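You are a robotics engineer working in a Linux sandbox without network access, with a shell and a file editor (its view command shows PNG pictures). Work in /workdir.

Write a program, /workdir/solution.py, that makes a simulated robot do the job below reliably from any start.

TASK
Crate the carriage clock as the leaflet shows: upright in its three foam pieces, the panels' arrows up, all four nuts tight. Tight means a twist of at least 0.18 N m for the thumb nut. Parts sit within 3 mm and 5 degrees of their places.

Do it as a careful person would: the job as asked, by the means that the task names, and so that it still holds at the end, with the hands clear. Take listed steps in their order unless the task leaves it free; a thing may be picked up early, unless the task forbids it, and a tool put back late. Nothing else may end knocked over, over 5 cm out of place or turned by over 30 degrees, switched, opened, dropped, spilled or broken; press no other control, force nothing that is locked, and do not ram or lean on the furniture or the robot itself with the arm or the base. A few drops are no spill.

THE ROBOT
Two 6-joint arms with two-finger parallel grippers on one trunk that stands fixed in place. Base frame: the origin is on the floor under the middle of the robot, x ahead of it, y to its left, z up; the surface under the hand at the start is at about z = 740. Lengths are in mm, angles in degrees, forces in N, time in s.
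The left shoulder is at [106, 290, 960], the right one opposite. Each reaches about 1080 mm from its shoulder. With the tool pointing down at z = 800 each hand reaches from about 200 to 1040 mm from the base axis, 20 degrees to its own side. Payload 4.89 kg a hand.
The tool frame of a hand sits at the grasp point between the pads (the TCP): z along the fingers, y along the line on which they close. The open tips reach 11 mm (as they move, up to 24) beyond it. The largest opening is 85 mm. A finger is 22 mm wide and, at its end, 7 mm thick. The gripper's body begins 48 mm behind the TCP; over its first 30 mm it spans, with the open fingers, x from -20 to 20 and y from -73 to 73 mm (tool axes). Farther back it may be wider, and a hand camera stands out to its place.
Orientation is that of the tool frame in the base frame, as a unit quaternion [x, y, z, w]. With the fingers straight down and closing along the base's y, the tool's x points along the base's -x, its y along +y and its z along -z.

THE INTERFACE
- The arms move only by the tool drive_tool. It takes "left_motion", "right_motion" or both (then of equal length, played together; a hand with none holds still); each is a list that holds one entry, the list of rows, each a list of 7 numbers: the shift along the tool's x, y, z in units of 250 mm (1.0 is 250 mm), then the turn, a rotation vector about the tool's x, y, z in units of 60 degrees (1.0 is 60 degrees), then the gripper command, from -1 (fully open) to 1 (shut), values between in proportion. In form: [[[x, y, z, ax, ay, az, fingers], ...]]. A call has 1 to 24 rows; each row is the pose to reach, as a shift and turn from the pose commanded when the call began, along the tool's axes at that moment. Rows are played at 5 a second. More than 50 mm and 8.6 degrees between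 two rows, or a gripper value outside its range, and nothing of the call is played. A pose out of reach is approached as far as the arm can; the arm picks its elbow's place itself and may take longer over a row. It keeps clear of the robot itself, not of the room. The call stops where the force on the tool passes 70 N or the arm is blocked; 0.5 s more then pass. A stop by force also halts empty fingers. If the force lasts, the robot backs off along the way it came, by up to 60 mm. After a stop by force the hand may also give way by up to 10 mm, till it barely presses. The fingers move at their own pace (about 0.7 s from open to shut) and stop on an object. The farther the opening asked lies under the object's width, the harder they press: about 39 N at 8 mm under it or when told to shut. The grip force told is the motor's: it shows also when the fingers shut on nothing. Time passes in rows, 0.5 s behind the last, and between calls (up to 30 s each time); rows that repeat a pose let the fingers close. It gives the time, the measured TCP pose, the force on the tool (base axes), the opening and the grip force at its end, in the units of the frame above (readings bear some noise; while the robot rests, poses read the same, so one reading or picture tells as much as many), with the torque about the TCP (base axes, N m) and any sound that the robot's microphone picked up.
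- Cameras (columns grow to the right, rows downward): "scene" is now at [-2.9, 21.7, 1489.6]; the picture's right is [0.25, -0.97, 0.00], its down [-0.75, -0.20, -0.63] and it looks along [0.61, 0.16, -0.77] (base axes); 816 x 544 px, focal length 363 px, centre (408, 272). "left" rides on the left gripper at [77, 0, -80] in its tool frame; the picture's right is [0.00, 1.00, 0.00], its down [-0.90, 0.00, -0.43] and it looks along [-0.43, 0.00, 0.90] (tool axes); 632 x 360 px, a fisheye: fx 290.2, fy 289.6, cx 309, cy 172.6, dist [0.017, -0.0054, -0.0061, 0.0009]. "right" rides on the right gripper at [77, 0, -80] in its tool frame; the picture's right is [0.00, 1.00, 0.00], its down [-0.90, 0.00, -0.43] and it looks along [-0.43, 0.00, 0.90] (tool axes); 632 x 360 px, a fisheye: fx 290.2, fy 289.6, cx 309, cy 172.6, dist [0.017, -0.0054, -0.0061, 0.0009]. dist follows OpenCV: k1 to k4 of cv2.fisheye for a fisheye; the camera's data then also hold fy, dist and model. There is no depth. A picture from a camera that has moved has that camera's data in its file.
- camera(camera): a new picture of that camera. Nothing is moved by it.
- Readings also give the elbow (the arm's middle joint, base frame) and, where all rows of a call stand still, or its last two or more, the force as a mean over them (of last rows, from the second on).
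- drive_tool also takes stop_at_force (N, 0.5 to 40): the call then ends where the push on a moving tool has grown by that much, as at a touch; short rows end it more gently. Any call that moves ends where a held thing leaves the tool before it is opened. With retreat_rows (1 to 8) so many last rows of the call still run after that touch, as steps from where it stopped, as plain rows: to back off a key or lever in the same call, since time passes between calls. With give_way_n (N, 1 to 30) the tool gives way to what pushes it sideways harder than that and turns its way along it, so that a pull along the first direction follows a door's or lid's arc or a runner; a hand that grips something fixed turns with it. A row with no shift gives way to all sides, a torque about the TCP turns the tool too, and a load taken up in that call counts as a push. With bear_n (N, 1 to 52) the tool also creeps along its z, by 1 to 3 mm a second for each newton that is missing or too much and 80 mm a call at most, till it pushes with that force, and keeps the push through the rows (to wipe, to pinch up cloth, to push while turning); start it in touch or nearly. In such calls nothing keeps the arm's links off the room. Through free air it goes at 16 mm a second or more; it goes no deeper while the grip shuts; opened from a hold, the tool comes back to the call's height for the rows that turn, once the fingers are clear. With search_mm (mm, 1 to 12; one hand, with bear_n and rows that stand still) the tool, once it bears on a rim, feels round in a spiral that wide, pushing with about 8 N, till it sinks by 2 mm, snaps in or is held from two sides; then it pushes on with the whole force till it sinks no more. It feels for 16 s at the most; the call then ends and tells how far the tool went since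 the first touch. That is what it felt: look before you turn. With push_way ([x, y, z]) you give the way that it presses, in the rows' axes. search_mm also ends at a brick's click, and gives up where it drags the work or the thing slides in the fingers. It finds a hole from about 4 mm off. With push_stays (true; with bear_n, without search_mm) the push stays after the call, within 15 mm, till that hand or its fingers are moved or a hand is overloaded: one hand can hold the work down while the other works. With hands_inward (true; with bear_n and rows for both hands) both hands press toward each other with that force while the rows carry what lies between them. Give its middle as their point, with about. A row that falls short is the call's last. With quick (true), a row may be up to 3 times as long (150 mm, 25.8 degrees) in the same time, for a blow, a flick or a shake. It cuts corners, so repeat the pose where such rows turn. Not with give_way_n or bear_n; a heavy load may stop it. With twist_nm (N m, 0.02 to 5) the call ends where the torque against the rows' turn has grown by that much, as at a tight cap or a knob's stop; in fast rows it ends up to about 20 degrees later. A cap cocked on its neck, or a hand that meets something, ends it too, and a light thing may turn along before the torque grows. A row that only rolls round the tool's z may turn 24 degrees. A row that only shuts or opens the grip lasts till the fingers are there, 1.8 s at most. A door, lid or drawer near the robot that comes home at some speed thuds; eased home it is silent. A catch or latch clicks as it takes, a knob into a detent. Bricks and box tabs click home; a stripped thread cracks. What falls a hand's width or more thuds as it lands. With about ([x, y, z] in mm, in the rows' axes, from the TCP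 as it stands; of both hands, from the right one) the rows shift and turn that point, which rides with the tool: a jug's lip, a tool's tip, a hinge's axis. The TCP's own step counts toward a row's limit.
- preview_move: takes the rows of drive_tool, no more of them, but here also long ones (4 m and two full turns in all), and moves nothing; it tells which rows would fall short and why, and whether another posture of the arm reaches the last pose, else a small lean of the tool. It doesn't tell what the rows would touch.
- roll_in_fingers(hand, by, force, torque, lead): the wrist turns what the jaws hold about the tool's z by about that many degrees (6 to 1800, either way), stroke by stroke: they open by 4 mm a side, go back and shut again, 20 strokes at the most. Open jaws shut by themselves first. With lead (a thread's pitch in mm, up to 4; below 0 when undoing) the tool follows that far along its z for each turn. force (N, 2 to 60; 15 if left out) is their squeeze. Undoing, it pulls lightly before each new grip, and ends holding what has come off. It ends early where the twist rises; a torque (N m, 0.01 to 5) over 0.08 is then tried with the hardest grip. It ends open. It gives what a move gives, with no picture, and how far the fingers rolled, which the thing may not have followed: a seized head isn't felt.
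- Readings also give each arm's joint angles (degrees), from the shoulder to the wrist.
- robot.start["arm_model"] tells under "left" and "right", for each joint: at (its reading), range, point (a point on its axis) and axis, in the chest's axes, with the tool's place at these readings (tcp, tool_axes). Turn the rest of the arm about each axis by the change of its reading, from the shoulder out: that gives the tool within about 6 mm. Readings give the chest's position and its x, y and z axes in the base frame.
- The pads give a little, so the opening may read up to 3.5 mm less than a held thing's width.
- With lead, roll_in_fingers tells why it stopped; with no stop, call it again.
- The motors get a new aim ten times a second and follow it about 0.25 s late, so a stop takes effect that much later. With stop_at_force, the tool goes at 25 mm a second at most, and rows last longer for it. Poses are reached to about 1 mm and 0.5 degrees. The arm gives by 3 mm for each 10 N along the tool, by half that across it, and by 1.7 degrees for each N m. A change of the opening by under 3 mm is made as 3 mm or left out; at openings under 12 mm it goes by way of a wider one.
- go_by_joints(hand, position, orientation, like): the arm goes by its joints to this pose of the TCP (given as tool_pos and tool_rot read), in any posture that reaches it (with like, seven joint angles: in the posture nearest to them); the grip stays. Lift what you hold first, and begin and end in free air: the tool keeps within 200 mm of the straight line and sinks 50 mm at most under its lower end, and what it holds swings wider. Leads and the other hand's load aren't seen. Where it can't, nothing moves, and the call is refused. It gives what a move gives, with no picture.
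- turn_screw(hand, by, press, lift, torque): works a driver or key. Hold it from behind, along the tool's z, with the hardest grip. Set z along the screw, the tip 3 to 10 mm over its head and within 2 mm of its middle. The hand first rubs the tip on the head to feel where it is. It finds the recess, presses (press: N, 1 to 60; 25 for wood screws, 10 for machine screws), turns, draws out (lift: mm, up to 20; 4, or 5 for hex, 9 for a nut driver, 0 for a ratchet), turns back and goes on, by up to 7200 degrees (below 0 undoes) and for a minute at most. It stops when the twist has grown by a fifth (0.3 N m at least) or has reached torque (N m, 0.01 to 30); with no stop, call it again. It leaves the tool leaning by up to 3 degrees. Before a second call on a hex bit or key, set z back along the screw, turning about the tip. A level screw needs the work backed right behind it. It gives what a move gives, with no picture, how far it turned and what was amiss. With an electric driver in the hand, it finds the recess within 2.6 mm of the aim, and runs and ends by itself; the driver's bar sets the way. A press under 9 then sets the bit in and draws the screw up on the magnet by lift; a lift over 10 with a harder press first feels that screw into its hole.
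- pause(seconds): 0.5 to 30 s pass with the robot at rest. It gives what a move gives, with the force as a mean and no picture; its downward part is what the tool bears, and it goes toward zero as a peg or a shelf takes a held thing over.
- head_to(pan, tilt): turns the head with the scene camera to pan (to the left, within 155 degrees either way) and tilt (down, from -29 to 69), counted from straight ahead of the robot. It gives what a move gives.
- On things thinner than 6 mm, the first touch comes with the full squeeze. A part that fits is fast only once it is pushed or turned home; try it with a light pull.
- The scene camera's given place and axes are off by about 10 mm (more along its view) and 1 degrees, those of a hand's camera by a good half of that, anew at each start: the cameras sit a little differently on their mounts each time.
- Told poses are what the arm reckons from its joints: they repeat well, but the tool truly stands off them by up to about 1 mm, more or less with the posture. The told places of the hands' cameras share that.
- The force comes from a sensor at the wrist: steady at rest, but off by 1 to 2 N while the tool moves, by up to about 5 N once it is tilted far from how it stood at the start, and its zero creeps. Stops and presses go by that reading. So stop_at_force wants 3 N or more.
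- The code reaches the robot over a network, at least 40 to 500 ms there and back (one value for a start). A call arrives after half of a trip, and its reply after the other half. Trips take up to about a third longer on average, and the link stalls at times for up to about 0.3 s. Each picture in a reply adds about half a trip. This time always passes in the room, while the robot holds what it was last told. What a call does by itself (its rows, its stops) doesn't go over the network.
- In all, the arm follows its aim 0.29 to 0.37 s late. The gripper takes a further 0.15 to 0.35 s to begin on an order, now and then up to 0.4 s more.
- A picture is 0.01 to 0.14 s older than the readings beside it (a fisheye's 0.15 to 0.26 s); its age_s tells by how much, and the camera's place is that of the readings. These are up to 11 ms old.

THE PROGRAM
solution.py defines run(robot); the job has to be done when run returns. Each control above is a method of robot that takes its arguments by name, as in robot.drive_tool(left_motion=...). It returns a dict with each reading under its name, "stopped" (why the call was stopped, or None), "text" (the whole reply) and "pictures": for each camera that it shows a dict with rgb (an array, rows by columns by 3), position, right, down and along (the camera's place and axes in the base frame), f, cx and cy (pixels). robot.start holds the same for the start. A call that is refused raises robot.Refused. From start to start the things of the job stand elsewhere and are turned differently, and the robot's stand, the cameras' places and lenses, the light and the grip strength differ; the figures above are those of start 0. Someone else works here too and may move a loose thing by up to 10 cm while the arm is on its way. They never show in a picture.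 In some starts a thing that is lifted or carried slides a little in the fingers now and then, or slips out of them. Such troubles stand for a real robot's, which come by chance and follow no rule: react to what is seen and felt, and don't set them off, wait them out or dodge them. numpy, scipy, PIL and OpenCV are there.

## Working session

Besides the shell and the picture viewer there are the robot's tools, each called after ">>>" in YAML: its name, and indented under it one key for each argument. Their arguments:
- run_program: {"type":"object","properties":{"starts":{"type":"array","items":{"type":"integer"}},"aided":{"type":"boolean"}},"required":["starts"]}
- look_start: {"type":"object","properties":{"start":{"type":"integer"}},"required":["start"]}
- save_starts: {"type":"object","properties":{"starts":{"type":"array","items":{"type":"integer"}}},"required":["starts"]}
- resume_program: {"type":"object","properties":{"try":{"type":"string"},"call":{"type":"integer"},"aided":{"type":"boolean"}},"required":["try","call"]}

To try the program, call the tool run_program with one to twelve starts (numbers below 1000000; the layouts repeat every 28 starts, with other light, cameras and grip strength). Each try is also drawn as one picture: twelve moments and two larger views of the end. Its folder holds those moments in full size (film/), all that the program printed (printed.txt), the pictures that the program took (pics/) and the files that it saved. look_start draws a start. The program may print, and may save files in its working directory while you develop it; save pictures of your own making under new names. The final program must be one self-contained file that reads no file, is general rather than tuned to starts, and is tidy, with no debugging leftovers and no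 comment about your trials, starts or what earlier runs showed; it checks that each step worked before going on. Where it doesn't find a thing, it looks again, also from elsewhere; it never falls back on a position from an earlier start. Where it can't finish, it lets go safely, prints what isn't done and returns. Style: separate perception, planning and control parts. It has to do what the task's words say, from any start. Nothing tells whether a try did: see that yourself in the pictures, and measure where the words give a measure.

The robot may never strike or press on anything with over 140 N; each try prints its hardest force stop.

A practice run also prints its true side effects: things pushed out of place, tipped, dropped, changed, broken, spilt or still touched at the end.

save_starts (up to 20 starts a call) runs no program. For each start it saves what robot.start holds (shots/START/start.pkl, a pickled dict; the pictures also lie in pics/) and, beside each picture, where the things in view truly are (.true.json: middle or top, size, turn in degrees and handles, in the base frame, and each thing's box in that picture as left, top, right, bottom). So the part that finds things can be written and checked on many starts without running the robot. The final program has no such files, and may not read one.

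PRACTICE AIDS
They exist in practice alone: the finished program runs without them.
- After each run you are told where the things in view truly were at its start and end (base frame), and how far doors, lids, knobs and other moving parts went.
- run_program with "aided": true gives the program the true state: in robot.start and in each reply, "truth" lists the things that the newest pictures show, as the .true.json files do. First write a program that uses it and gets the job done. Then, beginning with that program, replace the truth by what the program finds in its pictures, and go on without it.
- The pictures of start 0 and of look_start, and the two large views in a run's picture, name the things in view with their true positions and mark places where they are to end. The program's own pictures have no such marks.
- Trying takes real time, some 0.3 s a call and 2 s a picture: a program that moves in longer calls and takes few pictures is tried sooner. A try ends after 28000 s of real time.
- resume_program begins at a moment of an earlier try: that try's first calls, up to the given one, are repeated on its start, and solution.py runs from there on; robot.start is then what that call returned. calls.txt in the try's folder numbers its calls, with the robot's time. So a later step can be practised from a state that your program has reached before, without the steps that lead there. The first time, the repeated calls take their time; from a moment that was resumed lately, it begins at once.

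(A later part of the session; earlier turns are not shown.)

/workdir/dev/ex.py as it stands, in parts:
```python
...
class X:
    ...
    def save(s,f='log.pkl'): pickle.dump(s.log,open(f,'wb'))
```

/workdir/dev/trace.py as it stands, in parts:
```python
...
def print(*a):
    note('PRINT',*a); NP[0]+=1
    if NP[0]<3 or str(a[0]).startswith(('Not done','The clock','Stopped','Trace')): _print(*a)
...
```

```bash
cd /workdir; cat src/d_finding.py
```

```text
from c_camera import *


# ======================================================================
# Perception: finding the parts
# ======================================================================

def picture_lines(view):
    """The straight edges in a picture, as pairs of rays in the camera's frame."""
    focal, middle = view.lens.focal[0], np.array([440.0, 250.0])
    flat = grid_points(np.arange(2 * middle[1]), np.arange(2 * middle[0]))[:, ::-1] - middle
    source = view.lens.project(np.column_stack([flat, np.full(len(flat), focal)]).astype(np.float32))
    straight = cv2.remap(view.rgb, source.reshape(int(2 * middle[1]), -1, 2), None, cv2.INTER_LINEAR)
    detector = cv2.createLineSegmentDetector()
    found = [detector.detect((np.sqrt(straight[..., k] + 12.0) * 15.5).astype(np.uint8))[0] for k in (0, 2)]
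    ends = np.concatenate([f.reshape(-1, 2, 2) for f in found if f is not None] + [np.zeros((0, 2, 2))]) - middle
    rays = unit(np.concatenate([ends, np.full((len(ends), 2, 1), focal)], 2))
    long = np.linalg.norm(rays[:, 0] - rays[:, 1], axis=1) * focal > 12
    return rays[long & view.clear[view.cells(view.lens.project(rays.mean(1)))]]


def points_along(lines, count):
    shares = np.linspace(0, 1, 2 * count + 1)[1::2, None]
    return lines[:, :1] * (1 - shares) + lines[:, 1:] * shares


def line_votes(lines, views):
    """How many of the views show an edge along each line in space."""
    points = points_along(lines.astype(np.float32), 6)
    votes = np.zeros(len(lines))
    for view in views:
        pixels = view.project(points)
        nearness = view.edge_nearness(pixels, np.gradient(pixels, axis=1)) * view.clear[view.cells(pixels)]
        votes += np.clip(2.5 * nearness.mean(1) - 1, 0, 1)
    return votes


def space_lines(views):
    """Straight edges over the bench, as pairs of points: each is cut by two views and confirmed by more."""
    eyes = np.array([view.camera[:3, 3] for view in views])
    rays = [picture_lines(view) @ view.camera[:3, :3].T for view in views]
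    normals = [unit(np.cross(r[:, 0], r[:, 1])) for r in rays]
    found = []
    for a, eye in enumerate(eyes):
        near = np.argsort(np.linalg.norm(eyes - eye, axis=1))[1:10]
        lines, owners = [np.zeros((0, 2, 3))], [np.zeros(0, int)]
        for b in near[:5]:
            slopes = np.einsum("aek,bk->abe", rays[a], normals[b])
            ranges = (normals[b] @ (eyes[b] - eye))[:, None] / np.where(np.abs(slopes) > 0.06, slopes, np.inf)
            heights = eye[2] + ranges * rays[a][:, None, :, 2]
            i, j = np.nonzero(((ranges > 100) & (ranges < 800) & (heights > TABLE_Z - 6)).all(2))
            cut = eye + ranges[i, j, :, None] * rays[a][i]
            way = rays[b][j, 1] - rays[b][j, 0]
            shares = np.einsum("nek,nk->ne", unit(cut - eyes[b]) - rays[b][j, :1], way) / (way * way).sum(1)[:, None]
            overlap = np.diff(np.clip(shares, 0, 1))[:, 0] > 0.4 * np.maximum(np.ptp(shares, axis=1), 1)
            lines.append(cut[overlap])
            owners.append(i[overlap])
        lines, owners = np.concatenate(lines), np.concatenate(owners)
        votes = line_votes(lines, [views[b] for b in near])
        order = np.argsort(-votes)
        best = order[np.unique(owners[order], return_index=True)[1]]
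        found += [(votes[k], lines[k]) for k in best if votes[k] > min(2.4, 0.7 * len(near))]
    lines = np.array([line for _, line in sorted(found, key=lambda f: -f[0])]).reshape(-1, 2, 3)
    return lines[distinct(np.hstack([lines.mean(1), np.abs(lines[:, 1] - lines[:, 0]) / 2]), 3.0)]


def distinct(points, radius):
    """Indices of the points that have no earlier one within a radius."""
    pairs = cKDTree(points).query_pairs(radius, output_type="ndarray")
    return np.setdiff1d(np.arange(len(points)), pairs[:, 1])


@dataclass
class Look:
    """How a kind of thing looks, how many there are, and on what heights over the bench it is kept."""
    count: int
    colour: str
    rests: tuple = (0.0,)
    spread: tuple = RESTING
    mark: tuple = None       # a box that is white on one side only: the dial, the label
    doubt: float = 0.03      # how much merit a wrong pose can gain from reflections and shadows
    gleam: float = 0.0       # and how much more right before the camera


LOOKS = {
    "base": Look(1, "plywood"),
    "cradle": Look(1, "black"),
    "collar": Look(1, "white"),
    "pad": Look(1, "pink"),
    "clock": Look(1, "brass", (0.0, 38.0, 60.0), mark=block(24, 0, 26, 50, y=-22.5), doubt=0.12, gleam=0.09),
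    "top": Look(1, "plywood", mark=block(76, 30, 6, 6, y=-32)),
    "bar": Look(2, "mahogany"),
    "post": Look(4, "pine", (0.0, 8.0)),
    "panel": Look(4, "plywood", (6.0,), (8, 8, 0.7, 4, 0.5, 5)),
    "rack": Look(1, "plywood"),
    "pegboard": Look(1, "plywood"),
    "nut": Look(4, "red", doubt=0.07),
}
LIKELY, SURE = 0.45, 0.58      # merits of a find


def frames_along(ways, hints):
    """Rotations with their x along the ways and their y nearest to the hints."""
    x = unit(ways)
    y = unit(hints - x * (x * hints).sum(-1, keepdims=True))
    return np.stack([x, y, np.cross(x, y)], -1)


def place_all(stack, points):
    return points @ stack[:, :3, :3].transpose(0, 2, 1) + stack[:, None, :3, 3]


def guesses_on_lines(shape, lines, roll_step):
    """Poses that lay an edge of a shape along a line, from one of its ends."""
    ridges = np.array(shape.ridges)
    ridges = np.concatenate([ridges, ridges[:, [1, 0, 2]]])
    lines = np.concatenate([lines, lines[:, ::-1]])
    sizes, lengths = (np.linalg.norm(a[:, 1] - a[:, 0], axis=1) for a in (ridges, lines))
    i, j = np.nonzero((sizes > 22) & (lengths[:, None] > 0.45 * sizes) & (lengths[:, None] < sizes + 8))
    ours = frames_along(ridges[:, 1] - ridges[:, 0], ridges[:, 2]).transpose(0, 2, 1)
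    theirs = frames_along(lines[:, 1] - lines[:, 0], np.array([0.01, 0.0, 1.0]))
    for roll in range(0, 360, roll_step):
        rots = (theirs @ rot_x(roll))[i] @ ours[j]
        yield poses(lines[i, 0] - np.einsum("nab,nb->na", rots, ridges[j, 0]), rots)


def guesses_for_nuts(views, highest):
    """Poses of a nut, flat and tipped, wherever the views agree on red."""
    eyes = np.array([view.camera[:3, 3] for view in views])
    spots = [np.zeros((0, 3))]
    for view in views:
        pixels = np.argwhere(cv2.erode((view.mask("red") & view.clear).astype(np.uint8), np.ones((5, 5))))[::5, ::-1]
        spots += [view.hits_plane(pixels, z) for z in np.arange(TABLE_Z + 7, highest + 15, 7)]
    spots = np.unique(np.rint(np.concatenate(spots) / 3.5), axis=0) * 3.5
    spots = spots[np.linalg.norm(spots[:, None, :2] - eyes[:, :2], axis=2).min(1) < 300]
    spots = spots[colour_share(spots[:, None] + grid_points((-5, 5), (-5, 5), (0,)), views, "red") > 0.6]
    for tip, heading in [(0, 0)] + list(itertools.product(range(25, 180, 22), range(0, 360, 30))):
        rot = rot_z(heading) @ rot_y(tip)
        yield poses(spots - rot @ SHAPES["nut"].centre, rot)


def heights_of(shape, stack):
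    """How far a shape's lowest corner lies over the bench in each pose."""
    return (stack[:, 2, :3] @ shape.hull.T).min(1) + stack[:, 2, 3] - TABLE_Z


def is_upright(T):
    return T[..., 2, 2] > math.cos(math.radians(8))


def set_down(kind, stack):
    """Poses that are nearly those of a thing as it is kept, made so exactly; and which these are."""
    shape, rests = SHAPES[kind], np.array(LOOKS[kind].rests)
    if kind in FLIPS:
        stack = np.where(stack[:, 2:3, 2:3] < 0, stack @ FLIPS[kind], stack)
    misfit = stack[:, 2, 3, None] + shape.bounds[0, 2] - TABLE_Z - rests
    kept = is_upright(stack) & (np.abs(misfit).min(1) < 9)
    level = stack.copy()
    level[:, :3, :3] = frames_along(stack[:, :3, 0] * (1, 1, 0), np.cross(UP, stack[:, :3, 0]))
    level[:, :3, 3] += (stack[:, :3, :3] - level[:, :3, :3]) @ (shape.bounds[1] * UP)
    level[:, 2, 3] = TABLE_Z + rests[np.abs(misfit).argmin(1)] - shape.bounds[0, 2]
    return np.where(kept[:, None, None], level, stack), kept


def inside_share(points, bodies, margin):
    """For each set of points in a stack: the share that lies in the bodies, or within a margin of them."""
    flat = points.reshape(-1, 3)
    inside = np.zeros(len(flat), bool)
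    for body in bodies:
        local = apply(inv(body.world), flat)
        near = within(local, body.shape.bounds, margin)
        inside[near] |= box_distance(local[near], body.shape.solids) < margin
    return inside.reshape(points.shape[:-1]).mean(-1)


def climb(body, views, spread, rounds=(1.0, 0.6, 0.3), count=300, riders=()):
    """Move a body to the pose with the most edge votes among random ones around it, ever nearer."""
    random = np.random.default_rng(1)
    pivot = pose(body.shape.centre)
    shapes = [(body.shape, pose())] + [(rider.shape, rider.T) for rider in riders]
    for scale in rounds:
        twists = random.normal(size=(count, 6)) * spread * scale * (np.arange(count) > 0)[:, None]
        moves = pivot @ poses(twists[:, :3], spin(twists[:, 3:])) @ inv(pivot)
        votes = sum(edge_votes(shape, body.pose_in(view) @ moves @ T, view, 90)[0]
                    for view in views for shape, T in shapes)
        body.T = body.T @ moves[votes.argmax()]


def best_views(body, views, count):
    """The nearest of the views that show most of a body; where its colour is missing, something may hide it."""
    def worth(view):
        cells = view.cells(view.project(apply(body.world, body.shape.inner[:20])))
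        shown = view.clear[cells] * (0.6 + 0.4 * view.mask(LOOKS[body.kind].colour)[cells])
        return shown.mean() / np.linalg.norm(body.centre - view.camera[:3, 3])
    return sorted(views, key=worth, reverse=True)[:count]


def shown_share(body, view, others):
    """How much of a body a view should show."""
    points = apply(body.world, body.shape.inner[:30])
    others = [other for other in others if other is not body]
    return (view.clear[view.cells(view.project(points))] & ~hidden(points, view, others)).mean()


def seen_share(points, colour, views, others):
    """Like colour_share for one set of points, without those that other bodies hide."""
    hits, seen = 0, 3
    for view in views:
        has, telling = view.colour_at(points[~hidden(points, view, others)], colour)
        hits, seen = hits + has.sum(), seen + telling.sum()
    return hits / seen


def merit(body, views, others, colour_needed=0.77):
    """How well edges and colour speak for a body that was just fitted."""
    points = apply(body.pose_in(views[0]), body.shape.inner[:60])
    others = [other for other in others if other is not body]
    return body.support * min(1.0, seen_share(points, LOOKS[body.kind].colour, views, others) / colour_needed)


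def groove_contrast(post, views):
    """How much a standing post's upper end differs, where its two grooves should be, from the wood beside them."""
    top = post.shape.bounds[1, 2] * np.sign(post.T[2, 2])
    spots = apply(post.T, [[(12, aside, top) for aside in (0, -8, 8)], [(aside, 12, top) for aside in (0, -8, 8)]])
    tints = np.array([sample(view.tints, view.project(spots)) for view in views])
    return np.abs(tints[:, :, :1] - tints[:, :, 1:]).sum(-1).min(-1).sum(-1).mean()


def turn_right_way(body, views, others, handicap=0.0):
    """Of the quarter turns about a body's own axis, take the one that its grooves or marks speak for."""
    mark = LOOKS[body.kind].mark
    if body.kind != "post" and not mark:
        return
    others = [other for other in others if other is not body]
    turns = [Body(body.kind, body.world @ pose(rot=rot_z(turn))) for turn in range(0, 360, 90)]
    worth = []
    for turned in turns:
        fit({}, views, others, [turned], reaches=())
        worth.append(turned.support - handicap * bool(worth))
        if mark:
            spots = apply(turned.T, grid_points(*[np.linspace(*ends, 4) for ends in np.reshape(mark, (3, 2))]))
            plain = seen_share(spots, LOOKS[body.kind].colour, views, others + [turned])
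            worth[-1] += seen_share(spots, "paper", views, others + [turned]) - plain
        elif abs(turned.T[2, 2]) > 0.9:
            worth[-1] += 0.05 * groove_contrast(turned, views)
    best = int(np.argmax(worth))
    body.T, body.support = body.T @ pose(rot=rot_z(90 * best)), turns[best].support


class Finder:
    """Finds things in a set of views; a find that was doubted before has to be so much the better."""

    def __init__(self, views, doubted=()):
        self.views, self.doubted = views, doubted
        self.lines = space_lines(views)
        self._edges = {}

    def unexplained(self, view, known):
        """Mask of the pixels that a view shows, and on which no edge of a known body lies."""
        taken = np.zeros(view.clear.shape, np.uint8)
        for body in known:
            if (body, view) not in self._edges:
                self._edges[body, view] = view.cells(visible_edges(body, view, ())[2])
            taken[self._edges[body, view]] = 1
        return view.clear & (cv2.dilate(taken, np.ones((5, 5))) == 0)

    def promise(self, kind, stack, known, count):
        """For each pose: how many of its edges the views show, above all those views that show its colour."""
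        shape, votes, seen = SHAPES[kind], np.zeros(len(stack)), np.full(len(stack), count / 2)
        points = place_all(stack, shape.inner[:count // 4])
        for view in self.views:
            near = np.linalg.norm(stack[:, :2, 3] - view.camera[:2, 3], axis=1) < 340
            weight = colour_share(points[near], [view], LOOKS[kind].colour)
            more = edge_votes(shape, stack[near], view, count, self.unexplained(view, known))
            votes[near] += more[0] * weight
            seen[near] += more[1] * (0.3 + 0.7 * weight)
        return votes / seen

    def guesses(self, kind, known, anyhow):
        """Likely poses, the best first: as things are kept, or lying anyhow and anywhere."""
        shape, colour = SHAPES[kind], LOOKS[kind].colour
        highest = 190 if anyhow else 20
        tumbles = anyhow or kind in ("post", "nut")
        if kind == "nut":
            stacks = guesses_for_nuts(self.views, TABLE_Z + highest)
        else:
            points = points_along(self.lines, 4)
            around = points[:, None] + grid_points((-4, 4), (-4, 4), (0,))[:, None]
            fresh = inside_share(points, known, 3.0) < 0.7
            fresh &= colour_share(around, self.views, colour).max(1) > 0.4
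            stacks = guesses_on_lines(shape, self.lines[fresh], 15 if tumbles else 90)
        likely = []
        for stack in stacks:
            stack, kept = set_down(kind, stack)
            heights = heights_of(shape, stack)
            stack = stack[kept | tumbles & (heights > -5) & (heights < highest)]
            likely.append(stack)
        stack = np.concatenate(likely)
        stack = stack[np.unique(np.rint(self.signature(shape, stack) / 3), axis=0, return_index=True)[1]]
        stack = stack[np.argsort(-self.promise(kind, stack, known, 24))[:6000]]
        free = inside_share(place_all(stack, shape.inner[:16]), known, -1.0) < 0.2
        stack = stack[np.argsort(-self.promise(kind, stack, known, 96) * free)[:1500]]
        return stack[distinct(self.signature(shape, stack), 5.0)]

    @staticmethod
    def signature(shape, stack):
        """Numbers that are alike for poses that fill the same room."""
        arms = stack[:, :3, :3] * (shape.bounds[1] - shape.centre)
        spread = (arms @ arms.transpose(0, 2, 1))[:, [0, 1, 2, 0, 0, 1], [0, 1, 2, 1, 2, 2]] / shape.radius
        twist = (np.abs(arms[:, :2]).sum(2) if shape.ridges else np.zeros((len(stack), 0)))
        return np.hstack([place_all(stack, shape.centre[None])[:, 0], spread, twist])

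    def settle(self, body, known, colour_needed=0.77, handicap=0.0):
        """Fit a guess to the views; tells its merit."""
        views = best_views(body, self.views, 6)
        for reaches in ((5, 3), (3, 2)):
            level, kept = set_down(body.kind, body.T[None])
            body.T = level[0]
            spread = LOOKS[body.kind].spread if kept[0] else FREE
            if reaches[0] > 3:
                climb(body, views, np.minimum(spread, (4, 4, 4, 3, 3, 3)))
            else:
                turn_right_way(body, views, known, handicap)
            fit({body: spread}, views, known, reaches=reaches)
        return merit(body, views, known, colour_needed)

    def distrust(self, body):
        """What speaks against a find: that it reaches into the bench, or was doubted before."""
        points = apply(body.T, body.shape.inner[:40])[None]
        doubts = sum(inside_share(points, [other], 3.0)[0] > 0.6 for other in self.doubted if other.kind == body.kind)
        return 0.1 * doubts + 0.04 * max(0.0, -4 - heights_of(body.shape, body.T[None])[0])

    def find(self, kind, count, known, least, anyhow=False):
        """Up to so many bodies of a kind that are not among the known ones and have some merit."""
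        tried = []

        def clashes(body, bodies):
            return inside_share(apply(body.T, body.shape.inner[:40])[None], bodies, 0.5)[0] > 0.25

        for T in self.guesses(kind, known, anyhow):
            sure = [body for worth, body in tried if worth > SURE]
            if len(sure) >= count and len(tried) > count + 1 or len(tried) > 8 + 3 * count:
                break
            body = Body(kind, T)
            if not clashes(body, sure):
                tried.append((self.settle(body, known + sure) - self.distrust(body), body))
        found = []
        self.tried = tried  # dev
        for worth, body in sorted(tried, key=lambda t: -t[0]):
            if worth > least and len(found) < count and not clashes(body, known + found):
                found.append(body)
                body.worth = worth  # dev
        return found

    def add_missing(self, bodies, kinds, least, anyhow=False):
        """Add to a list of bodies what it lacks of some kinds."""
        for kind in kinds:
            lacking = LOOKS[kind].count - sum(body.kind == kind for body in bodies)
            if lacking > 0:
                bodies += self.find(kind, lacking, bodies, least, anyhow)
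```

```bash
cd /workdir; cat src/h_planner.py
```

```text
from g_grasps import *


# ======================================================================
# Planning: which hand takes which part, and along what route
# ======================================================================

HOVERS = (95.0, 42.0)       # how far behind a grasp the hand stops to look
HEADROOM = 15.0
MOST_LEAN = 62.0


class Skyline:
    """The height of the bodies over the bench, a little widened."""

    def __init__(self, bodies, widen=20):
        self.heights = np.full((130, 200), TABLE_Z)
        for body in bodies:
            corners, covered = body.corners, np.zeros(self.heights.shape, np.uint8)
            cv2.fillConvexPoly(covered, cv2.convexHull(np.int32(self._cells(corners)[::-1]).T.copy()), 1)
            self.heights = np.maximum(self.heights, covered * corners[:, 2].max())
        self.heights = ndimage.maximum_filter(self.heights, 2 * (widen // 10) + 1)

    def _cells(self, points):
        return tuple(np.clip(np.rint(points[..., k] / 10).astype(int) + first, 0, size - 1)
                     for k, first, size in ((0, 0, 130), (1, 100, 200)))

    def rise(self, points, floor=TABLE_Z):
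        """By how much points have to rise to be over everything."""
        return float((np.maximum(self.heights[self._cells(points)], floor) - points[..., 2]).max())


@dataclass(eq=False)
class Plan:
    """One hand takes a part and puts it into its slot, or, with no slot, upright on the bench."""
    side: str
    part: Body
    grasp: Grasp
    goal: np.ndarray = None     # the part's pose at the end, in the frame of the slot or the base frame
    slot: Slot = None
    opening_in: int = 0
    opening_out: int = 0

    @property
    def pick(self):
        return self.part.world @ self.grasp.T


def at_height(tool, z):
    return shifted(tool, UP * (z - tool[2, 3]))


def at_most(tool, x):
    return shifted(tool, (min(0.0, x - tool[0, 3]), 0, 0))


def righted(tool, share):
    """A tool pose with only a share of its lean."""
    return tool_pose(tool[:3, 3], heading_of(tool), share * lean_of(tool))


def strain(tool):
    """How awkward a tool pose is: best is straight down, with the camera on the robot's side."""
    lean = math.degrees(math.acos(np.clip(-tool[2, 2], -1, 1)))
    return math.inf if lean > MOST_LEAN else (lean / 25) ** 2 + (heading_of(tool) / 90) ** 2


def cheapest(options, judge, limit=math.inf):
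    """Of (cost, option) pairs, the one whose cost is least once the judge has added to it."""
    best, chosen = limit, None
    for cost, option in sorted(options, key=lambda pair: pair[0]):
        if cost >= best:
            break
        total = cost + judge(option)
        if total < best:
            best, chosen = total, option
    return best, chosen


class Planner:
    """Chooses grasps and routes for the scene as it is known."""

    def __init__(self, scene, chains):
        self.scene, self.chains = scene, chains
        self.failed_picks = []
        self._stations = {}

    @property
    def front(self):
        """Behind this x stand leaflets and other tall things: a hand goes there only straight ahead."""
        return self.scene.base.T[0, 3] if self.scene.base else 550.0

    @staticmethod
    def side_for(place, busy):
        """The arm that looks at a place: the one at work, unless that has to reach far across."""
        return busy if busy and abs(place[1]) < 200 else "left" if place[1] > 0 else "right"

    def within_reach(self, side, tool):
        """A tool pose, drawn toward the arm's own side of the bench until the arm reaches it."""
        chain = self.chains[side]
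        way = unit((chain.home - tool[:3, 3]) * (1, 1, 0))
        for distance in range(0, 500, 20):
            if chain.solve(shifted(tool, way * distance)) is not None:
                return shifted(tool, way * distance)
        return None

    @staticmethod
    def clear_height(skyline, tools, load, floor=TABLE_Z):
        """The height of the TCP at which the hand and its load pass over everything in some poses."""
        points = hand_shape(60).points[::5]
        if load:
            points = np.vstack([points, apply(load.T, load.shape.points[::4]), apply(load.T, load.shape.hull)])
        return skyline.rise(place_all(np.array([at_height(tool, 0) for tool in tools]), points), floor) + HEADROOM

    def lifted(self, side, tool, load, skyline):
        """The pose over a tool pose from which the hand can come forward; None if it is out of reach."""
        way = leg(tool, at_most(tool, self.front), 0, 20)
        for floor in (TABLE_Z + 110, TABLE_Z):
            over = at_height(tool, max(tool[2, 3], self.clear_height(skyline, way, load, floor)))
            if self.chains[side].solve(over) is not None:
                return over
        return None

    def way_out(self, part):
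        """The shift that takes a part beside the crate from under its edge; none if it can rise straight up."""
        base, crate = self.scene.base, [self.scene.base] + self.scene.packed()
        if np.abs(apply(inv(base.T), part.centre)[:2]).max() > base.shape.bounds[1, 0]:
            for shift in np.outer(range(0, 60, 10), unit((part.centre - base.centre) * (1, 1, 0)) + 0.1 * UP):
                if all(clearance(part.shape, shifted(part.world, shift + UP * height), crate, 2.0) > 1
                       for height in range(20, 180, 10)):
                    return shift
        return np.zeros(3)

    def route(self, side, start, goal, load):
        """Waypoints from one tool pose to another: up, forward, across, back and down."""
        chain, skyline = self.chains[side], Skyline(self.scene.bodies)
        if np.linalg.norm((goal - start)[:2, 3]) < 12 and gap(start, goal)[1] < 6:
            return [at_height(goal if goal[2, 3] < start[2, 3] else start, max(start[2, 3], goal[2, 3])), goal]
        first, last = (self.lifted(side, tool, load, skyline) for tool in (start, goal))
        first, last = start if first is None else first, goal if last is None else last
        routes = []
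        for inset, share in itertools.product(range(0, 200, 40), (1, 0.5, 0)):
            a, b = (at_most(righted(tool, share), self.front - inset) for tool in (first, last))
            across = leg(a, b, chain.turn_between(a, b), 20)
            if share < 1:
                across += leg(first, a, 0, 20) + leg(b, last, 0, 20)
            z = self.clear_height(skyline, across, load, TABLE_Z + 110)
            a, b = at_height(a, max(z, a[2, 3])), at_height(b, max(z, b[2, 3]))
            rise, sink = (at_height(tool, over[2, 3]) if share < 1 or tool[0, 3] <= self.front - inset else tool
                          for tool, over in ((first, a), (last, b)))
            points = [start]
            for point in (rise, a, b, sink, goal):
                if max(gap(points[-1], point)) > 0.5:
                    points.append(point)
            routes.append((chain.misses(points), points[1:] or [goal]))
            if not routes[-1][0]:
                break
        return min(routes, key=lambda route: route[0])[1]

    def station(self, side, part, grasp, tools):
        """What it costs to have the hand at a grasp and on the way there, and the opening to have."""
        key = side, part, np.round(tools[0], 2).tobytes()
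        if key not in self._stations:
            others, load = self.scene.without(part), Body(part.kind, inv(grasp.T), True)
            cost, opening = self.cramp(tools, HOLDS[part.kind], others)
            if math.isfinite(cost):
                cost += self.stretch(side, tools, load, others)
            if math.isfinite(cost):
                cost += self.snag(tools[0], HOLDS[part.kind], others)
            self._stations[key] = cost, opening
        return self._stations[key]

    @staticmethod
    def cramp(tools, hold, others):
        """The cost of too little room for the open hand, and the opening at which it is least."""
        best = (math.inf, 0)
        for opening in hold.openings:
            hand = hand_shape(opening)
            room = clearance(hand, tools[0], others, 6.0 if hold.soft else min(6.0, (opening - hold.width) / 2))
            if room > -2 and apply(tools[0], hand.hull)[:, 2].min() > TABLE_Z + 0.5:
                room = min(clearance(hand, tool, others, room) for tool in tools[1:])
                best = min(best, (0.1 * (6 - room) ** 2 + 8 * max(0.0, 1 - room), opening), key=lambda b: b[0])
            if room >= 4:
                break
        return best

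    @staticmethod
    def snag(tool, hold, others):
        """The cost of what the shut fingers may catch on, at a grasp and straight over it."""
        room = 3.0
        for height in (0, 12, 28, 50, 80):
            room = clearance(hand_shape(hold.width), shifted(tool, UP * height), others, room)
            if room < -0.5:
                return math.inf
        return (3 - room) ** 2

    def burden(self, part):
        """The cost of what lies on a part."""
        room = min(clearance(part.shape, shifted(part.world, UP * height), self.scene.without(part), -1.0)
                   for height in (10, 25, 50))
        return 3 * (-1 - room)

    def stretch(self, side, tools, load, others):
        """Infinite where the arm can't get to a grasp and away with the load; else the cost of clutter there."""
        chain = self.chains[side]
        joints = chain.solve(tools[0])
        if joints is None or chain.solve(tools[-2]) is None or self.lifted(side, tools[0], load, Skyline(others)) is None:
            return math.inf
        wrist = chain.wrist_points(joints)
        if Skyline(others, 50).rise(wrist) > -WRIST_RADIUS:
            return math.inf
        clutter = self.scene.clutter[np.linalg.norm(self.scene.clutter - tools[0][:3, 3], axis=1) < 400]
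        near_hand = box_distance(apply(inv(tools[0]), clutter), hand_shape(40).solids) < 12
        near_wrist = cKDTree(wrist).query(clutter)[0] < WRIST_RADIUS + 10
        return min((near_hand | near_wrist).sum() / 25, 6.0)

    def judge_pick(self, plan):
        tools = [backed(plan.pick, distance) for distance in (0, 15, 28, *HOVERS[::-1])]
        cost, plan.opening_in = self.station(plan.side, plan.part, plan.grasp, tools + [shifted(tools[-1], UP * 45)])
        alike = [np.abs(tools[0] - pick)[:3] < (0.3, 0.3, 0.3, 10) for pick in self.failed_picks]
        return cost + 6 * sum(test.all() for test in alike)

    def judge_place(self, plan):
        frame = shifted(self.scene.base.T @ plan.slot.T, UP * plan.slot.release) if plan.slot else pose()
        place = frame @ plan.goal @ plan.grasp.T
        tools = [shifted(place, UP * height) for height in (0, 15, 40, 60)]
        cost, plan.opening_out = self.station(plan.side, plan.part, plan.grasp, tools)
        return cost

    def awkward(self, side, tool):
        return strain(tool) + self.chains[side].stretch(tool)

    def picks(self, parts, busy):
        """Every way to take one of some parts in which the hand doesn't lean too far, with a first cost."""
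        self._stations = {}
        burdens = {part: self.burden(part) for part in parts}
        for side, part in itertools.product(self.chains, parts):
            for grasp in grasps(part.kind):
                cost = grasp.cost + self.awkward(side, part.world @ grasp.T) + 0.7 * (side != busy)
                cost += burdens[part] - min(burdens.values())
                if math.isfinite(cost):
                    yield cost, Plan(side, part, grasp)

    def straight_in(self, parts, slot, busy):
        """The best way to take one of some parts and put it into a slot, and its cost."""
        options, target = [], self.scene.base.T @ slot.T
        for cost, plan in self.picks(parts, busy):
            if abs(plan.grasp.lean) <= (0 if slot.kind == "nut" else 30) and plan.grasp.plain:
                for turn in symmetries(slot.kind):
                    more = abs(plan.grasp.lean) / 4 + 1.5 * self.awkward(plan.side, target @ turn @ plan.grasp.T)
                    options.append((cost + more, replace(plan, goal=turn, slot=slot)))

        def judge(plan):
            cost = self.judge_pick(plan)
            return cost + self.judge_place(plan) if math.isfinite(cost) else cost

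        return cheapest(options, judge)

    def free_spots(self, part, count=14):
        """Places for a part on the bench, with room round them and in easy reach of both arms, with their costs."""
        half = part.shape.bounds[1, :2]
        radius = np.linalg.norm(half)
        spots = self.scene.bare_spots(radius + 12)
        room = np.min([box_distance(apply(inv(body.world), spots), body.shape.bounds[None])
                       for body in self.scene.without(part)], 0)
        costs = np.linalg.norm((spots[:, :2] - (540, 0)) / (150, 250), axis=1) + 100 / np.clip(room - radius, 6, 70)
        costs += np.maximum(spots[:, 0] - self.front - 40, 0) / 4
        costs[room < half.min() + 12] = np.inf
        chosen = []
        for k in np.argsort(costs)[:np.isfinite(costs).sum()]:
            if len(chosen) < count and all(np.linalg.norm(spots[k] - spots[j]) > 35 for j in chosen):
                chosen.append(k)
        return [(costs[k], spots[k]) for k in chosen]

    def put_down(self, plan, spots):
        """The best place to stand a part that is taken as planned, and its cost."""
        options = []
        for extra, rest in resting_poses(plan.part.kind):
            if math.isfinite(strain(rest @ plan.grasp.T)):
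                for (cost, spot), yaw in itertools.product(spots, range(0, 360, 30)):
                    goal = flat_pose(*spot, yaw) @ rest
                    cost += extra + self.awkward(plan.side, goal @ plan.grasp.T)
                    options.append((cost, replace(plan, goal=goal, slot=None)))

        def judge(option):
            others = self.scene.without(plan.part)
            return self.judge_place(option) if clearance(plan.part.shape, option.goal, others) > 10 else math.inf

        return cheapest(options, judge)

    def by_way_of_bench(self, parts, busy):
        """The best way to stand one of some parts on the bench, to be taken anew, and its cost."""
        whole, spots = {}, {part: self.free_spots(part) for part in parts}
        parts = [part for part in parts if spots[part]]

        def least_to_come(plan):
            return (plan.grasp.lean / 25) ** 2 + spots[plan.part][0][0]

        def judge(plan):
            cost = self.judge_pick(plan)
            if math.isfinite(cost):
                more, whole[plan] = self.put_down(plan, spots[plan.part])
                cost += more - least_to_come(plan)
            return cost

        cost, plan = cheapest([(cost + least_to_come(plan), plan) for cost, plan in self.picks(parts, busy)], judge)
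        return cost, whole.get(plan)

    def next_move(self, parts, slot, busy):
        """A plan that brings one of some parts into a slot, or nearer to it; None if there is none."""
        upright = 0.55 if slot.kind == "panel" else 0.96
        cost, plan = self.straight_in([part for part in parts if abs(part.world[2, 2]) > upright], slot, busy)
        if cost > 20 and slot.kind != "panel":
            other_cost, other = self.by_way_of_bench(parts, busy)
            if other_cost + 10 < cost:
                cost, plan = other_cost, other
        self.cost = cost  # dev
        return plan

    def by_the_edge(self, post, busy):
        """The best way to take hold of a post beside the panels in its grooves; None if there is none."""
        options = []
        for (cost, plan), aside in itertools.product(self.picks([post], busy), (-17, 17)):
            if plan.grasp.plain and abs(plan.grasp.lean) <= 30:
                T = shifted(plan.grasp.T, aside * np.cross(plan.grasp.T[:3, 1], UP))
                options.append((cost, replace(plan, grasp=replace(plan.grasp, T=T))))
        return cheapest(options, self.judge_pick)[1]

    def in_the_way(self):
        """The loose parts that lie in or on the base."""
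        inside = Body("room", self.scene.base.T, shape=Shape([block(166, 166, DECK_Z - 4, ROD_TOP_Z)]))
        return [part for part in self.scene.bodies if part.kind in HOLDS and not part.sits_on
                and clearance(part.shape, part.T, [inside]) < 3]
```

```bash
cd /workdir; cat /tmp/t1.py; echo ------; cat /tmp/t2.py; echo -----; cat dev/sets.py; echo ----; cat dev/tundo.py | head -40; echo ---; cat dev/ed.py; ls dev; cat dev/mk
```

```text
from sets import *
d='026_start135'
for n in ('00','00_57','01','03','03_135','07','09','09_303','10','10_328','10_414'):
    st=state(d,n); out=[]
    for k,T,on in st['bodies']:
        if k=='panel' and not on:
            out.append('%s r%.1f p%.1f'%(np.round(T[:3,3],1),np.degrees(np.arcsin(T[2,1])),np.degrees(np.arcsin(T[2,0]))))
    print(n,out)
------
from sets import *
d='026_start135'
st=state(d,'00'); V=views_of(d,1,24,st)
B=[Body(k,T) for k,T,_ in st['bodies']]
for b in B:
    if b.kind in('rack',): print('rack',b.T[:3,3],yaw_of(b.T))
known=[b for b in B if b.kind not in('panel','rack','pegboard','nut')]
F=Finder(V); r=F.find('panel',4,known,SURE)
for w,b in F.tried: print(round(w,2),np.round(b.T[:3,3],1),'r%.1f p%.1f y%.1f'%(np.degrees(np.arcsin(b.T[2,1])),np.degrees(np.arcsin(b.T[2,0])),yaw_of(b.T)))
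P=[b for b in B if b.kind=='panel']
t=Body('panel',P[1].T@pose((0,40*np.sign(P[1].T[0,1]),0)))
print(F.settle(t,known+P[:3]),t.T[:3,3],[v.name for v in best_views(t,V,6)])
print(F.settle(P[3],known+P[:3]),P[3].T[:3,3],[v.name for v in best_views(P[3],V,6)])
grid([overlay(v,P,1.5,None) for v in best_views(t,V,6)],'/tmp/a.png',2)
-----
"""survey sets from traced runs"""
from show import *
import d_finding, e_scene
from e_scene import *
e_scene.note=lambda *a:None
def hands_of(d): return {int(l.split()[1]):{'l':'left','r':'right'}[l.split()[2]] for l in open(f'/workdir/runs/{d}/log.txt') if l.startswith('  view')}
def state(d,n='00'): return pickle.load(open(f'/workdir/runs/{d}/state_{n}.pkl','rb'))
def views_of(d,a,b,st=None):
    M={h:Mount() for h in ('left','right')}
    if st:
        for h,(T,t) in st['mounts'].items(): M[h].T,M[h].tint=T,t
    hands=hands_of(d); V=[]
    for n in range(a,b+1):
        D=pickle.load(open(f'/workdir/runs/{d}/v{n:03d}.pkl','rb')); v=View(D['pic'],M[hands[n]],D['tool'],D['w']); v.name=n; v.hand=hands[n]; V.append(v)
    return V
RUNS=sorted(d.split('/')[-1] for d in glob.glob('/workdir/runs/0[12]*') if glob.glob(d+'/state_00.pkl'))
----
from sets import *
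from h_planner import *
def scene_of(st):
    s=Scene(); s.bodies=[Body(k,T) for k,T,_ in st['bodies']]; s.clutter,s.bare=st['clutter'],st['bare']
    for b,(_,_,on) in zip(s.bodies,st['bodies']): b.sits_on=s.base if on else None
    for b,sl in zip(s.packed(),leaflet()): b.slot=sl
    z=st['start']; return s,Planner(s,{h:Chain(z['arm_model'][h],pose(z['chest position'],np.transpose(z['chest axes']))) for h in ('left','right')})
if __name__=='__main__':
  for d in RUNS[int(sys.argv[1])::2]:
    s,P=scene_of(state(d,'03')); s.unpack(*s.packed()); out=[]; t0=time.time(); slot=leaflet()[0]
    for k in range(3):
        parts,inside=s.loose('cradle'),P.in_the_way(); others=[p for p in inside if p not in parts]
        if others: c,plan=P.by_way_of_bench(others,'left')
        else: plan=P.next_move(parts,slot,'left'); c=P.cost
        if not plan: out.append('NONE'); break
        out.append('%s c%.0f l%d o%d %s'%(plan.part.kind,c,plan.grasp.lean,plan.opening_in,'slot' if plan.slot else np.int_(plan.goal[:3,3])))
        if not plan.slot: plan.part.T=plan.goal
    print(d[-2:],'%.0fs'%(time.time()-t0),out,flush=True)
---
import re
def sub(f,a,b,n=1):
    s=open(f).read(); assert s.count(a)>=1,(f,a); open(f,'w').write(s.replace(a,b) if n==0 else s.replace(a,b,n))
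def between(f,a,b,new):
    s=open(f).read(); i=s.index(a); j=s.index(b,i) if b else len(s); open(f,'w').write(s[:i]+new+s[j:])
D,E,G,H,I,J=['/workdir/src/'+n for n in ('d_finding.py','e_scene.py','g_grasps.py','h_planner.py','i_control.py','j_job.py')]
build.py
collect.py
dv.py
ed.py
ex.py
exp1.py
exp2.py
head.py
lg
meas.py
mk
mont.py
near.py
posts.py
py
scenes
sets.py
show.py
tall.py
tappr.py
tclock.py
tfind.py
tgroove.py
tload.py
tmiss.py
touches.py
tplan.py
trace.py
trank.py
tscene.py
tundo.py
vfind.py
vs.py
x_drop.py
x_drops2.py
x_probe.py
x_spread.py
#!/bin/bash
# mk [STOP] [RESUME state file] [extra.py]: traced dev build
cd /workdir; echo "STOP=${1:-99}; RESUME='${2}'" > /tmp/cfg.py; dev/py dev/build.py /tmp/cfg.py dev/trace.py $3
```

```bash
cd /workdir; cat src/a_geometry.py; sed -n 1,140p src/b_shapes.py
```

```text
import contextlib
import itertools
import math
from collections import Counter
from dataclasses import dataclass, replace
from functools import cached_property, lru_cache

import cv2
import numpy as np
from scipy import ndimage
from scipy.linalg import block_diag
from scipy.spatial import cKDTree
from scipy.spatial.transform import Rotation


# ======================================================================
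# Geometry (mm and degrees; a pose is a 4 x 4 matrix)
# ======================================================================

UP = np.array([0.0, 0.0, 1.0])
DOWN = np.diag([-1.0, 1.0, -1.0])     # fingers down, camera on the robot's side


def unit(v):
    v = np.asarray(v, float)
    return v / np.maximum(np.linalg.norm(v, axis=-1, keepdims=True), 1e-9)


def spin(rotvec):
    """Rotation matrix of a rotation vector given in degrees."""
    return Rotation.from_rotvec(np.asarray(rotvec, float), degrees=True).as_matrix()


def rot_x(angle):
    c, s = math.cos(math.radians(angle)), math.sin(math.radians(angle))
    return np.array([[1.0, 0, 0], [0, c, -s], [0, s, c]])


def rot_y(angle):
    c, s = math.cos(math.radians(angle)), math.sin(math.radians(angle))
    return np.array([[c, 0, s], [0, 1.0, 0], [-s, 0, c]])


def rot_z(angle):
    c, s = math.cos(math.radians(angle)), math.sin(math.radians(angle))
    return np.array([[c, -s, 0], [s, c, 0], [0, 0, 1.0]])


def rotvec_of(rot):
    return Rotation.from_matrix(rot[:3, :3]).as_rotvec(degrees=True)


def pose(position=(0, 0, 0), rot=None):
    T = np.eye(4)
    T[:3, 3] = position
    if rot is not None:
        T[:3, :3] = rot
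    return T


def flat_pose(x, y, z, yaw=0.0):
    return pose((x, y, z), rot_z(yaw))


def inv(T):
    return pose(-T[:3, :3].T @ T[:3, 3], T[:3, :3].T)


def poses(positions, rots):
    """A stack of poses."""
    positions, rots = np.asarray(positions, float), np.asarray(rots, float)
    T = np.zeros(np.broadcast_shapes(positions.shape[:-1], rots.shape[:-2]) + (4, 4))
    T[..., :3, :3], T[..., :3, 3], T[..., 3, 3] = rots, positions, 1.0
    return T


def apply(T, points):
    return np.asarray(points, float) @ T[:3, :3].T + T[:3, 3]


def shifted(T, by):
    """The pose moved by a vector of the outer frame."""
    return pose(T[:3, 3] + np.asarray(by, float), T[:3, :3])


def yaw_of(T):
    return math.degrees(math.atan2(T[1, 0], T[0, 0]))


def tilt_of(T):
    return math.degrees(math.acos(np.clip(T[2, 2], -1, 1)))


def stood_up(T):
    """A pose without its tilt."""
    return flat_pose(*T[:3, 3], yaw_of(T))


def wrap(angle, period=360.0):
    return (angle + period / 2) % period - period / 2


def gap(A, B):
    """Distance and angle between two poses."""
    return (float(np.linalg.norm(A[:3, 3] - B[:3, 3])),
            float(np.linalg.norm(rotvec_of(A[:3, :3].T @ B[:3, :3]))))


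def blend(A, B, share):
    turn = rotvec_of(A[:3, :3].T @ B[:3, :3])
    return pose(A[:3, 3] + share * (B[:3, 3] - A[:3, 3]), A[:3, :3] @ spin(share * turn))


def frame_with_z(z, x_hint=(1.0, 0.0, 0.0)):
    """A rotation with the given z axis and its x axis nearest to the hint."""
    z = unit(z)
    x = np.asarray(x_hint, float) - z * np.dot(x_hint, z)
    if np.linalg.norm(x) < 1e-3:
        x = np.cross(z, (0.0, 1.0, 0.1))
    x = unit(x)
    return np.column_stack([x, np.cross(z, x), z])


def box_distance(points, boxes):
    """Distance of each point to the nearest of some axis-aligned boxes, negative inside."""
    middle, half = boxes.mean(1), (boxes[:, 1] - boxes[:, 0]) / 2
    x, y, z = (np.abs(points[:, k] - middle[:, k, None]) - half[:, k, None] for k in range(3))
    outside = np.sqrt(np.maximum(x, 0) ** 2 + np.maximum(y, 0) ** 2 + np.maximum(z, 0) ** 2)
    return (outside + np.minimum(np.maximum(np.maximum(x, y), z), 0)).min(0)


def grown(boxes, margin):
    return boxes + np.array([[-margin], [margin]])


def within(points, bounds, margin):
    """Which points lie in a box, or within a margin of it."""
    inside = (points > bounds[0] - margin) & (points < bounds[1] + margin)
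    return inside[:, 0] & inside[:, 1] & inside[:, 2]


def grid_points(*axes):
    return np.stack(np.meshgrid(*axes, indexing="ij"), -1).reshape(-1, len(axes))


def lean_of(tool):
    """The rotation vector that leans a tool from straight down to where it points."""
    axis = np.cross(-UP, tool[:3, 2])
    return unit(axis) * math.degrees(math.acos(np.clip(-tool[2, 2], -1, 1)))


def heading_of(tool):
    """A tool's turn about its own axis, counted like a yaw: 0 with the camera on the robot's side."""
    return yaw_of(spin(-lean_of(tool)) @ tool[:3, :3] @ DOWN)


def tool_pose(position, heading=0.0, lean=(0.0, 0.0, 0.0)):
    return pose(position, spin(lean) @ rot_z(heading) @ DOWN)


def backed(tool, distance):
    """A tool pose drawn back along the fingers."""
    return tool @ pose((0.0, 0.0, -distance))
from a_geometry import *


# ======================================================================
# Shapes of the parts and of the hand
# ======================================================================

class Shape:
    """A rigid shape made of blocks (x0, x1, y0, y1, z0, z1), less some cut-outs.

    It holds boxes that hide things, solids for clearance tests, and points along its
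    edges for matching with pictures. Rings (x, y, z, radius, facing) are circular edges
    of a face that looks up (1) or down (-1), a hole's with a negative radius;
    rods (x, y, z0, z1, radius) are upright cylinders, seen by their outline.
    Points lie a step apart, but no edge has fewer than least.
    """

    def __init__(self, blocks=(), cuts=(), rings=(), rods=(), extras=(), step=3.0, least=2):
        self.boxes = np.zeros((0, 2, 3))
        self.ridges = []          # straight convex edges: both ends and the normal of one face
        self._rows = []
        if len(blocks):
            self._add_blocks(np.reshape(blocks, (-1, 3, 2)), np.reshape(cuts, (-1, 3, 2)), step, least)
        for x, y, z, radius, facing in rings:
            for a in np.linspace(0, 2 * np.pi, int(max(12, 7 * radius / step)), endpoint=False):
                c, s = math.cos(a), math.sin(a)
                wall = (c, s, 0) if radius > 0 else facing * UP
                self._add_point((x + radius * c, y + radius * s, z), (-s, c, 0), facing * UP, wall, (99, 99), 0)
        for x, y, z0, z1, radius in rods:
            for z, side in itertools.product(np.arange(z0 + 1, z1, step), (-radius, radius)):
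                self._add_point((x, y, z), UP, 0 * UP, 0 * UP, (99, 99), side)
        rows = np.array(self._rows)
        self.points, self.tangents = rows[:, 0:3], rows[:, 3:6]
        self.normals = rows[:, 6:12].reshape(-1, 2, 3)
        self.face_widths, self.bulge = rows[:, 12:14], rows[:, 14]
        self.samples = np.random.default_rng(0).permutation(np.flatnonzero(self.bulge == 0))
        self.solids = np.concatenate([self.boxes, np.reshape(extras, (-1, 3, 2)).transpose(0, 2, 1)])
        self.screens = self.boxes if len(blocks) else self.solids
        self.bounds = np.array([self.solids[:, 0].min(0), self.solids[:, 1].max(0)])
        self.corners = grid_points(*self.bounds.T)
        self.hull = np.concatenate([grid_points(*box.T) for box in self.solids])
        self.centre = self.bounds.mean(0)
        self.radius = float(np.linalg.norm(self.bounds[1] - self.centre))
        inner = (self.points - 2.5 * self.normals.sum(1))[self.samples]
        self.inner = inner[box_distance(inner, self.solids) < 0]

    def _add_point(self, point, tangent, normal_a, normal_b, widths, bulge):
        self._rows.append([*point, *tangent, *normal_a, *normal_b, *widths, bulge])

    def _add_blocks(self, blocks, cuts, step, least):
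        planes = [np.unique(np.concatenate([blocks[:, k].ravel(), cuts[:, k].ravel()])) for k in range(3)]
        middles = np.stack(np.meshgrid(*[(p[1:] + p[:-1]) / 2 for p in planes], indexing="ij"), -1)

        def covered(boxes):
            inside = (middles[..., None, :] > boxes[:, :, 0]) & (middles[..., None, :] < boxes[:, :, 1])
            return inside.all(-1).any(-1)

        full = covered(blocks) & ~covered(cuts)
        self.boxes = self._merge_cells(full.copy(), planes)
        for axis in range(3):
            order = [axis, (axis + 1) % 3, (axis + 2) % 3]
            self._add_edges(np.pad(full, 1).transpose(order), [planes[k] for k in order], np.eye(3)[order], step, least)

    @staticmethod
    def _merge_cells(left, planes):
        boxes = []
        while left.any():
            lo = np.argwhere(left)[0]
            hi = lo + 1
            for axis in range(3):
                while hi[axis] < left.shape[axis]:
                    wider = hi + np.eye(3, dtype=int)[axis]
                    if not left[tuple(map(slice, lo, wider))].all():
                        break
                    hi = wider
            left[tuple(map(slice, lo, hi))] = False
            boxes.append([[planes[k][end[k]] for k in range(3)] for end in (lo, hi)])
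        return np.array(boxes, float)

    def _add_edges(self, full, planes, axes, step, least):
        """Edges along axes[0] lie where one or three of the four cells round a grid line are solid."""
        for j, k in itertools.product(range(len(planes[1])), range(len(planes[2]))):
            around = full[1:-1, j:j + 2, k:k + 2]
            start = 0
            for pattern, run in itertools.groupby(map(tuple, around.reshape(-1, 4))):
                first, start = start, start + len(list(run))
                if sum(pattern) not in (1, 3):
                    continue
                convex = sum(pattern) == 1
                a, b = divmod(pattern.index(convex), 2)
                sign = -1 if convex else 1
                normals = sign * (2 * a - 1) * axes[1], sign * (2 * b - 1) * axes[2]
                cells = full[first + 1]
                widths = (self._face_width(cells[j] != cells[j + 1], planes[2], k, b),
                          self._face_width(cells[:, k] != cells[:, k + 1], planes[1], j, a))
                lo, hi = planes[0][first], planes[0][start]
                if convex:
                    self.ridges.append([np.array([t, planes[1][j], planes[2][k]]) @ axes for t in (lo, hi)] + [normals[0]])
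                count = int(max(least, round((hi - lo) / step)))
                for t in np.linspace(lo, hi, 2 * count + 1)[1::2]:
                    point = np.array([t, planes[1][j], planes[2][k]]) @ axes
                    self._add_point(point, axes[0], *normals, widths, 0)

    @staticmethod
    def _face_width(is_face, plane, index, upward):
        end = index
        while is_face[end + upward]:
            end += 1 if upward else -1
        return abs(plane[end] - plane[index])


def block(length, width, z0, z1, x=0.0, y=0.0):
    return (x - length / 2, x + length / 2, y - width / 2, y + width / 2, z0, z1)


TABLE_Z = 740.0
CORNERS = [(-1, -1), (1, -1), (1, 1), (-1, 1)]
ROD_OFFSET = 68.0
ROD_XY = [(ROD_OFFSET * a, ROD_OFFSET * b) for a, b in CORNERS]
DECK_Z = 26.0
ROD_TOP_Z = 172.0
NUT_HEIGHT = 16.0


def foam(height, cuts):
    notches = [block(23, 23, 0, height, 63 * a, 63 * b) for a, b in CORNERS]
    return Shape([block(126, 126, 0, height)], notches + cuts)


# Each part has its origin in the middle of its underside (a post: in its middle).
SHAPES = {
    "base": Shape([block(170, 170, 16, DECK_Z)]
                  + [block(40, 40, 0, 16, 64 * a, 64 * b) for a, b in CORNERS]
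                  + [block(104, 10, DECK_Z, 34, y=79 * a) for a in (-1, 1)]
                  + [block(10, 104, DECK_Z, 34, x=79 * a) for a in (-1, 1)],
                  rings=[(x, y, ROD_TOP_Z, -2.8, 1) for x, y in ROD_XY],
                  rods=[(x, y, DECK_Z + 10, ROD_TOP_Z - 3, 2.8) for x, y in ROD_XY],
                  extras=[block(6, 6, DECK_Z, ROD_TOP_Z, x, y) for x, y in ROD_XY]),
    "cradle": foam(34, [block(51, 51, 12, 34)]),
    "collar": foam(54, [block(51, 51, 0, 54)]),
```

View /workdir/runs/026_start136/film.png

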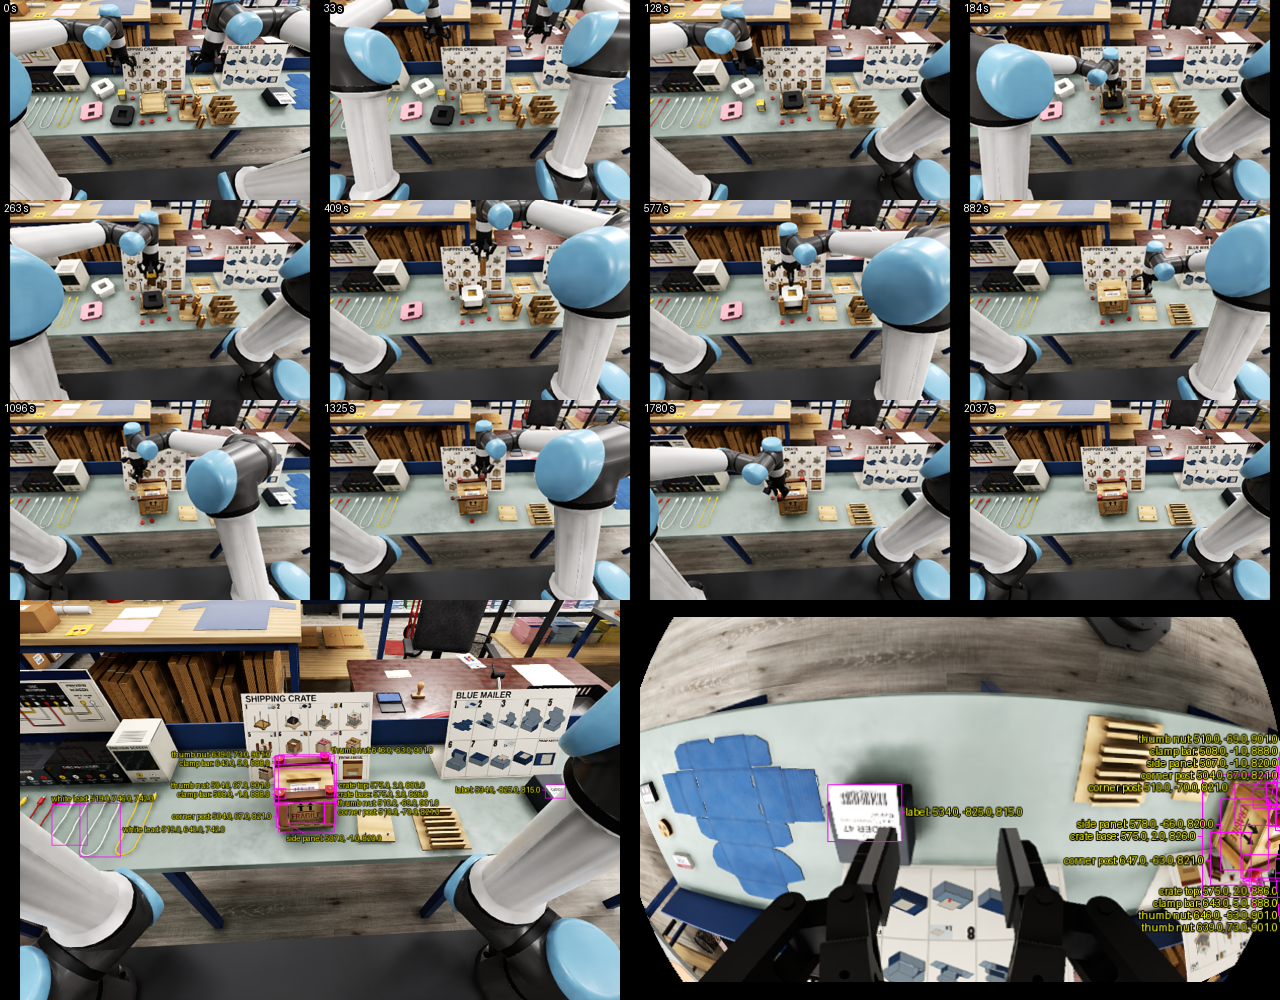

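```bash
cd /workdir; ls runs/026_start136/film | tail -5; cat > /tmp/z.py <<'E'
from PIL import Image
import glob
fs=sorted(glob.glob('/workdir/runs/026_start136/film/*'))
im=Image.open('/workdir/runs/026_start136/film.png')
a=im.crop((240,740,380,860)).resize((700,600),Image.LANCZOS)
f=Image.open(fs[-1]); print(fs[-1],f.size)
w,h=f.size
b=f.crop((int(w*.39),int(h*.36),int(w*.57),int(h*.61))).resize((650,600),Image.LANCZOS)
o=Image.new('RGB',(1350,600)); o.paste(a,(0,0)); o.paste(b,(700,0)); o.save('/tmp/a.png')
E
python3 /tmp/z.py
```

```text
07_882s.png
08_1096s.png
09_1325s.png
10_1780s.png
11_2037s.png
/workdir/runs/026_start136/film/11_2037s.png (640, 400)
```

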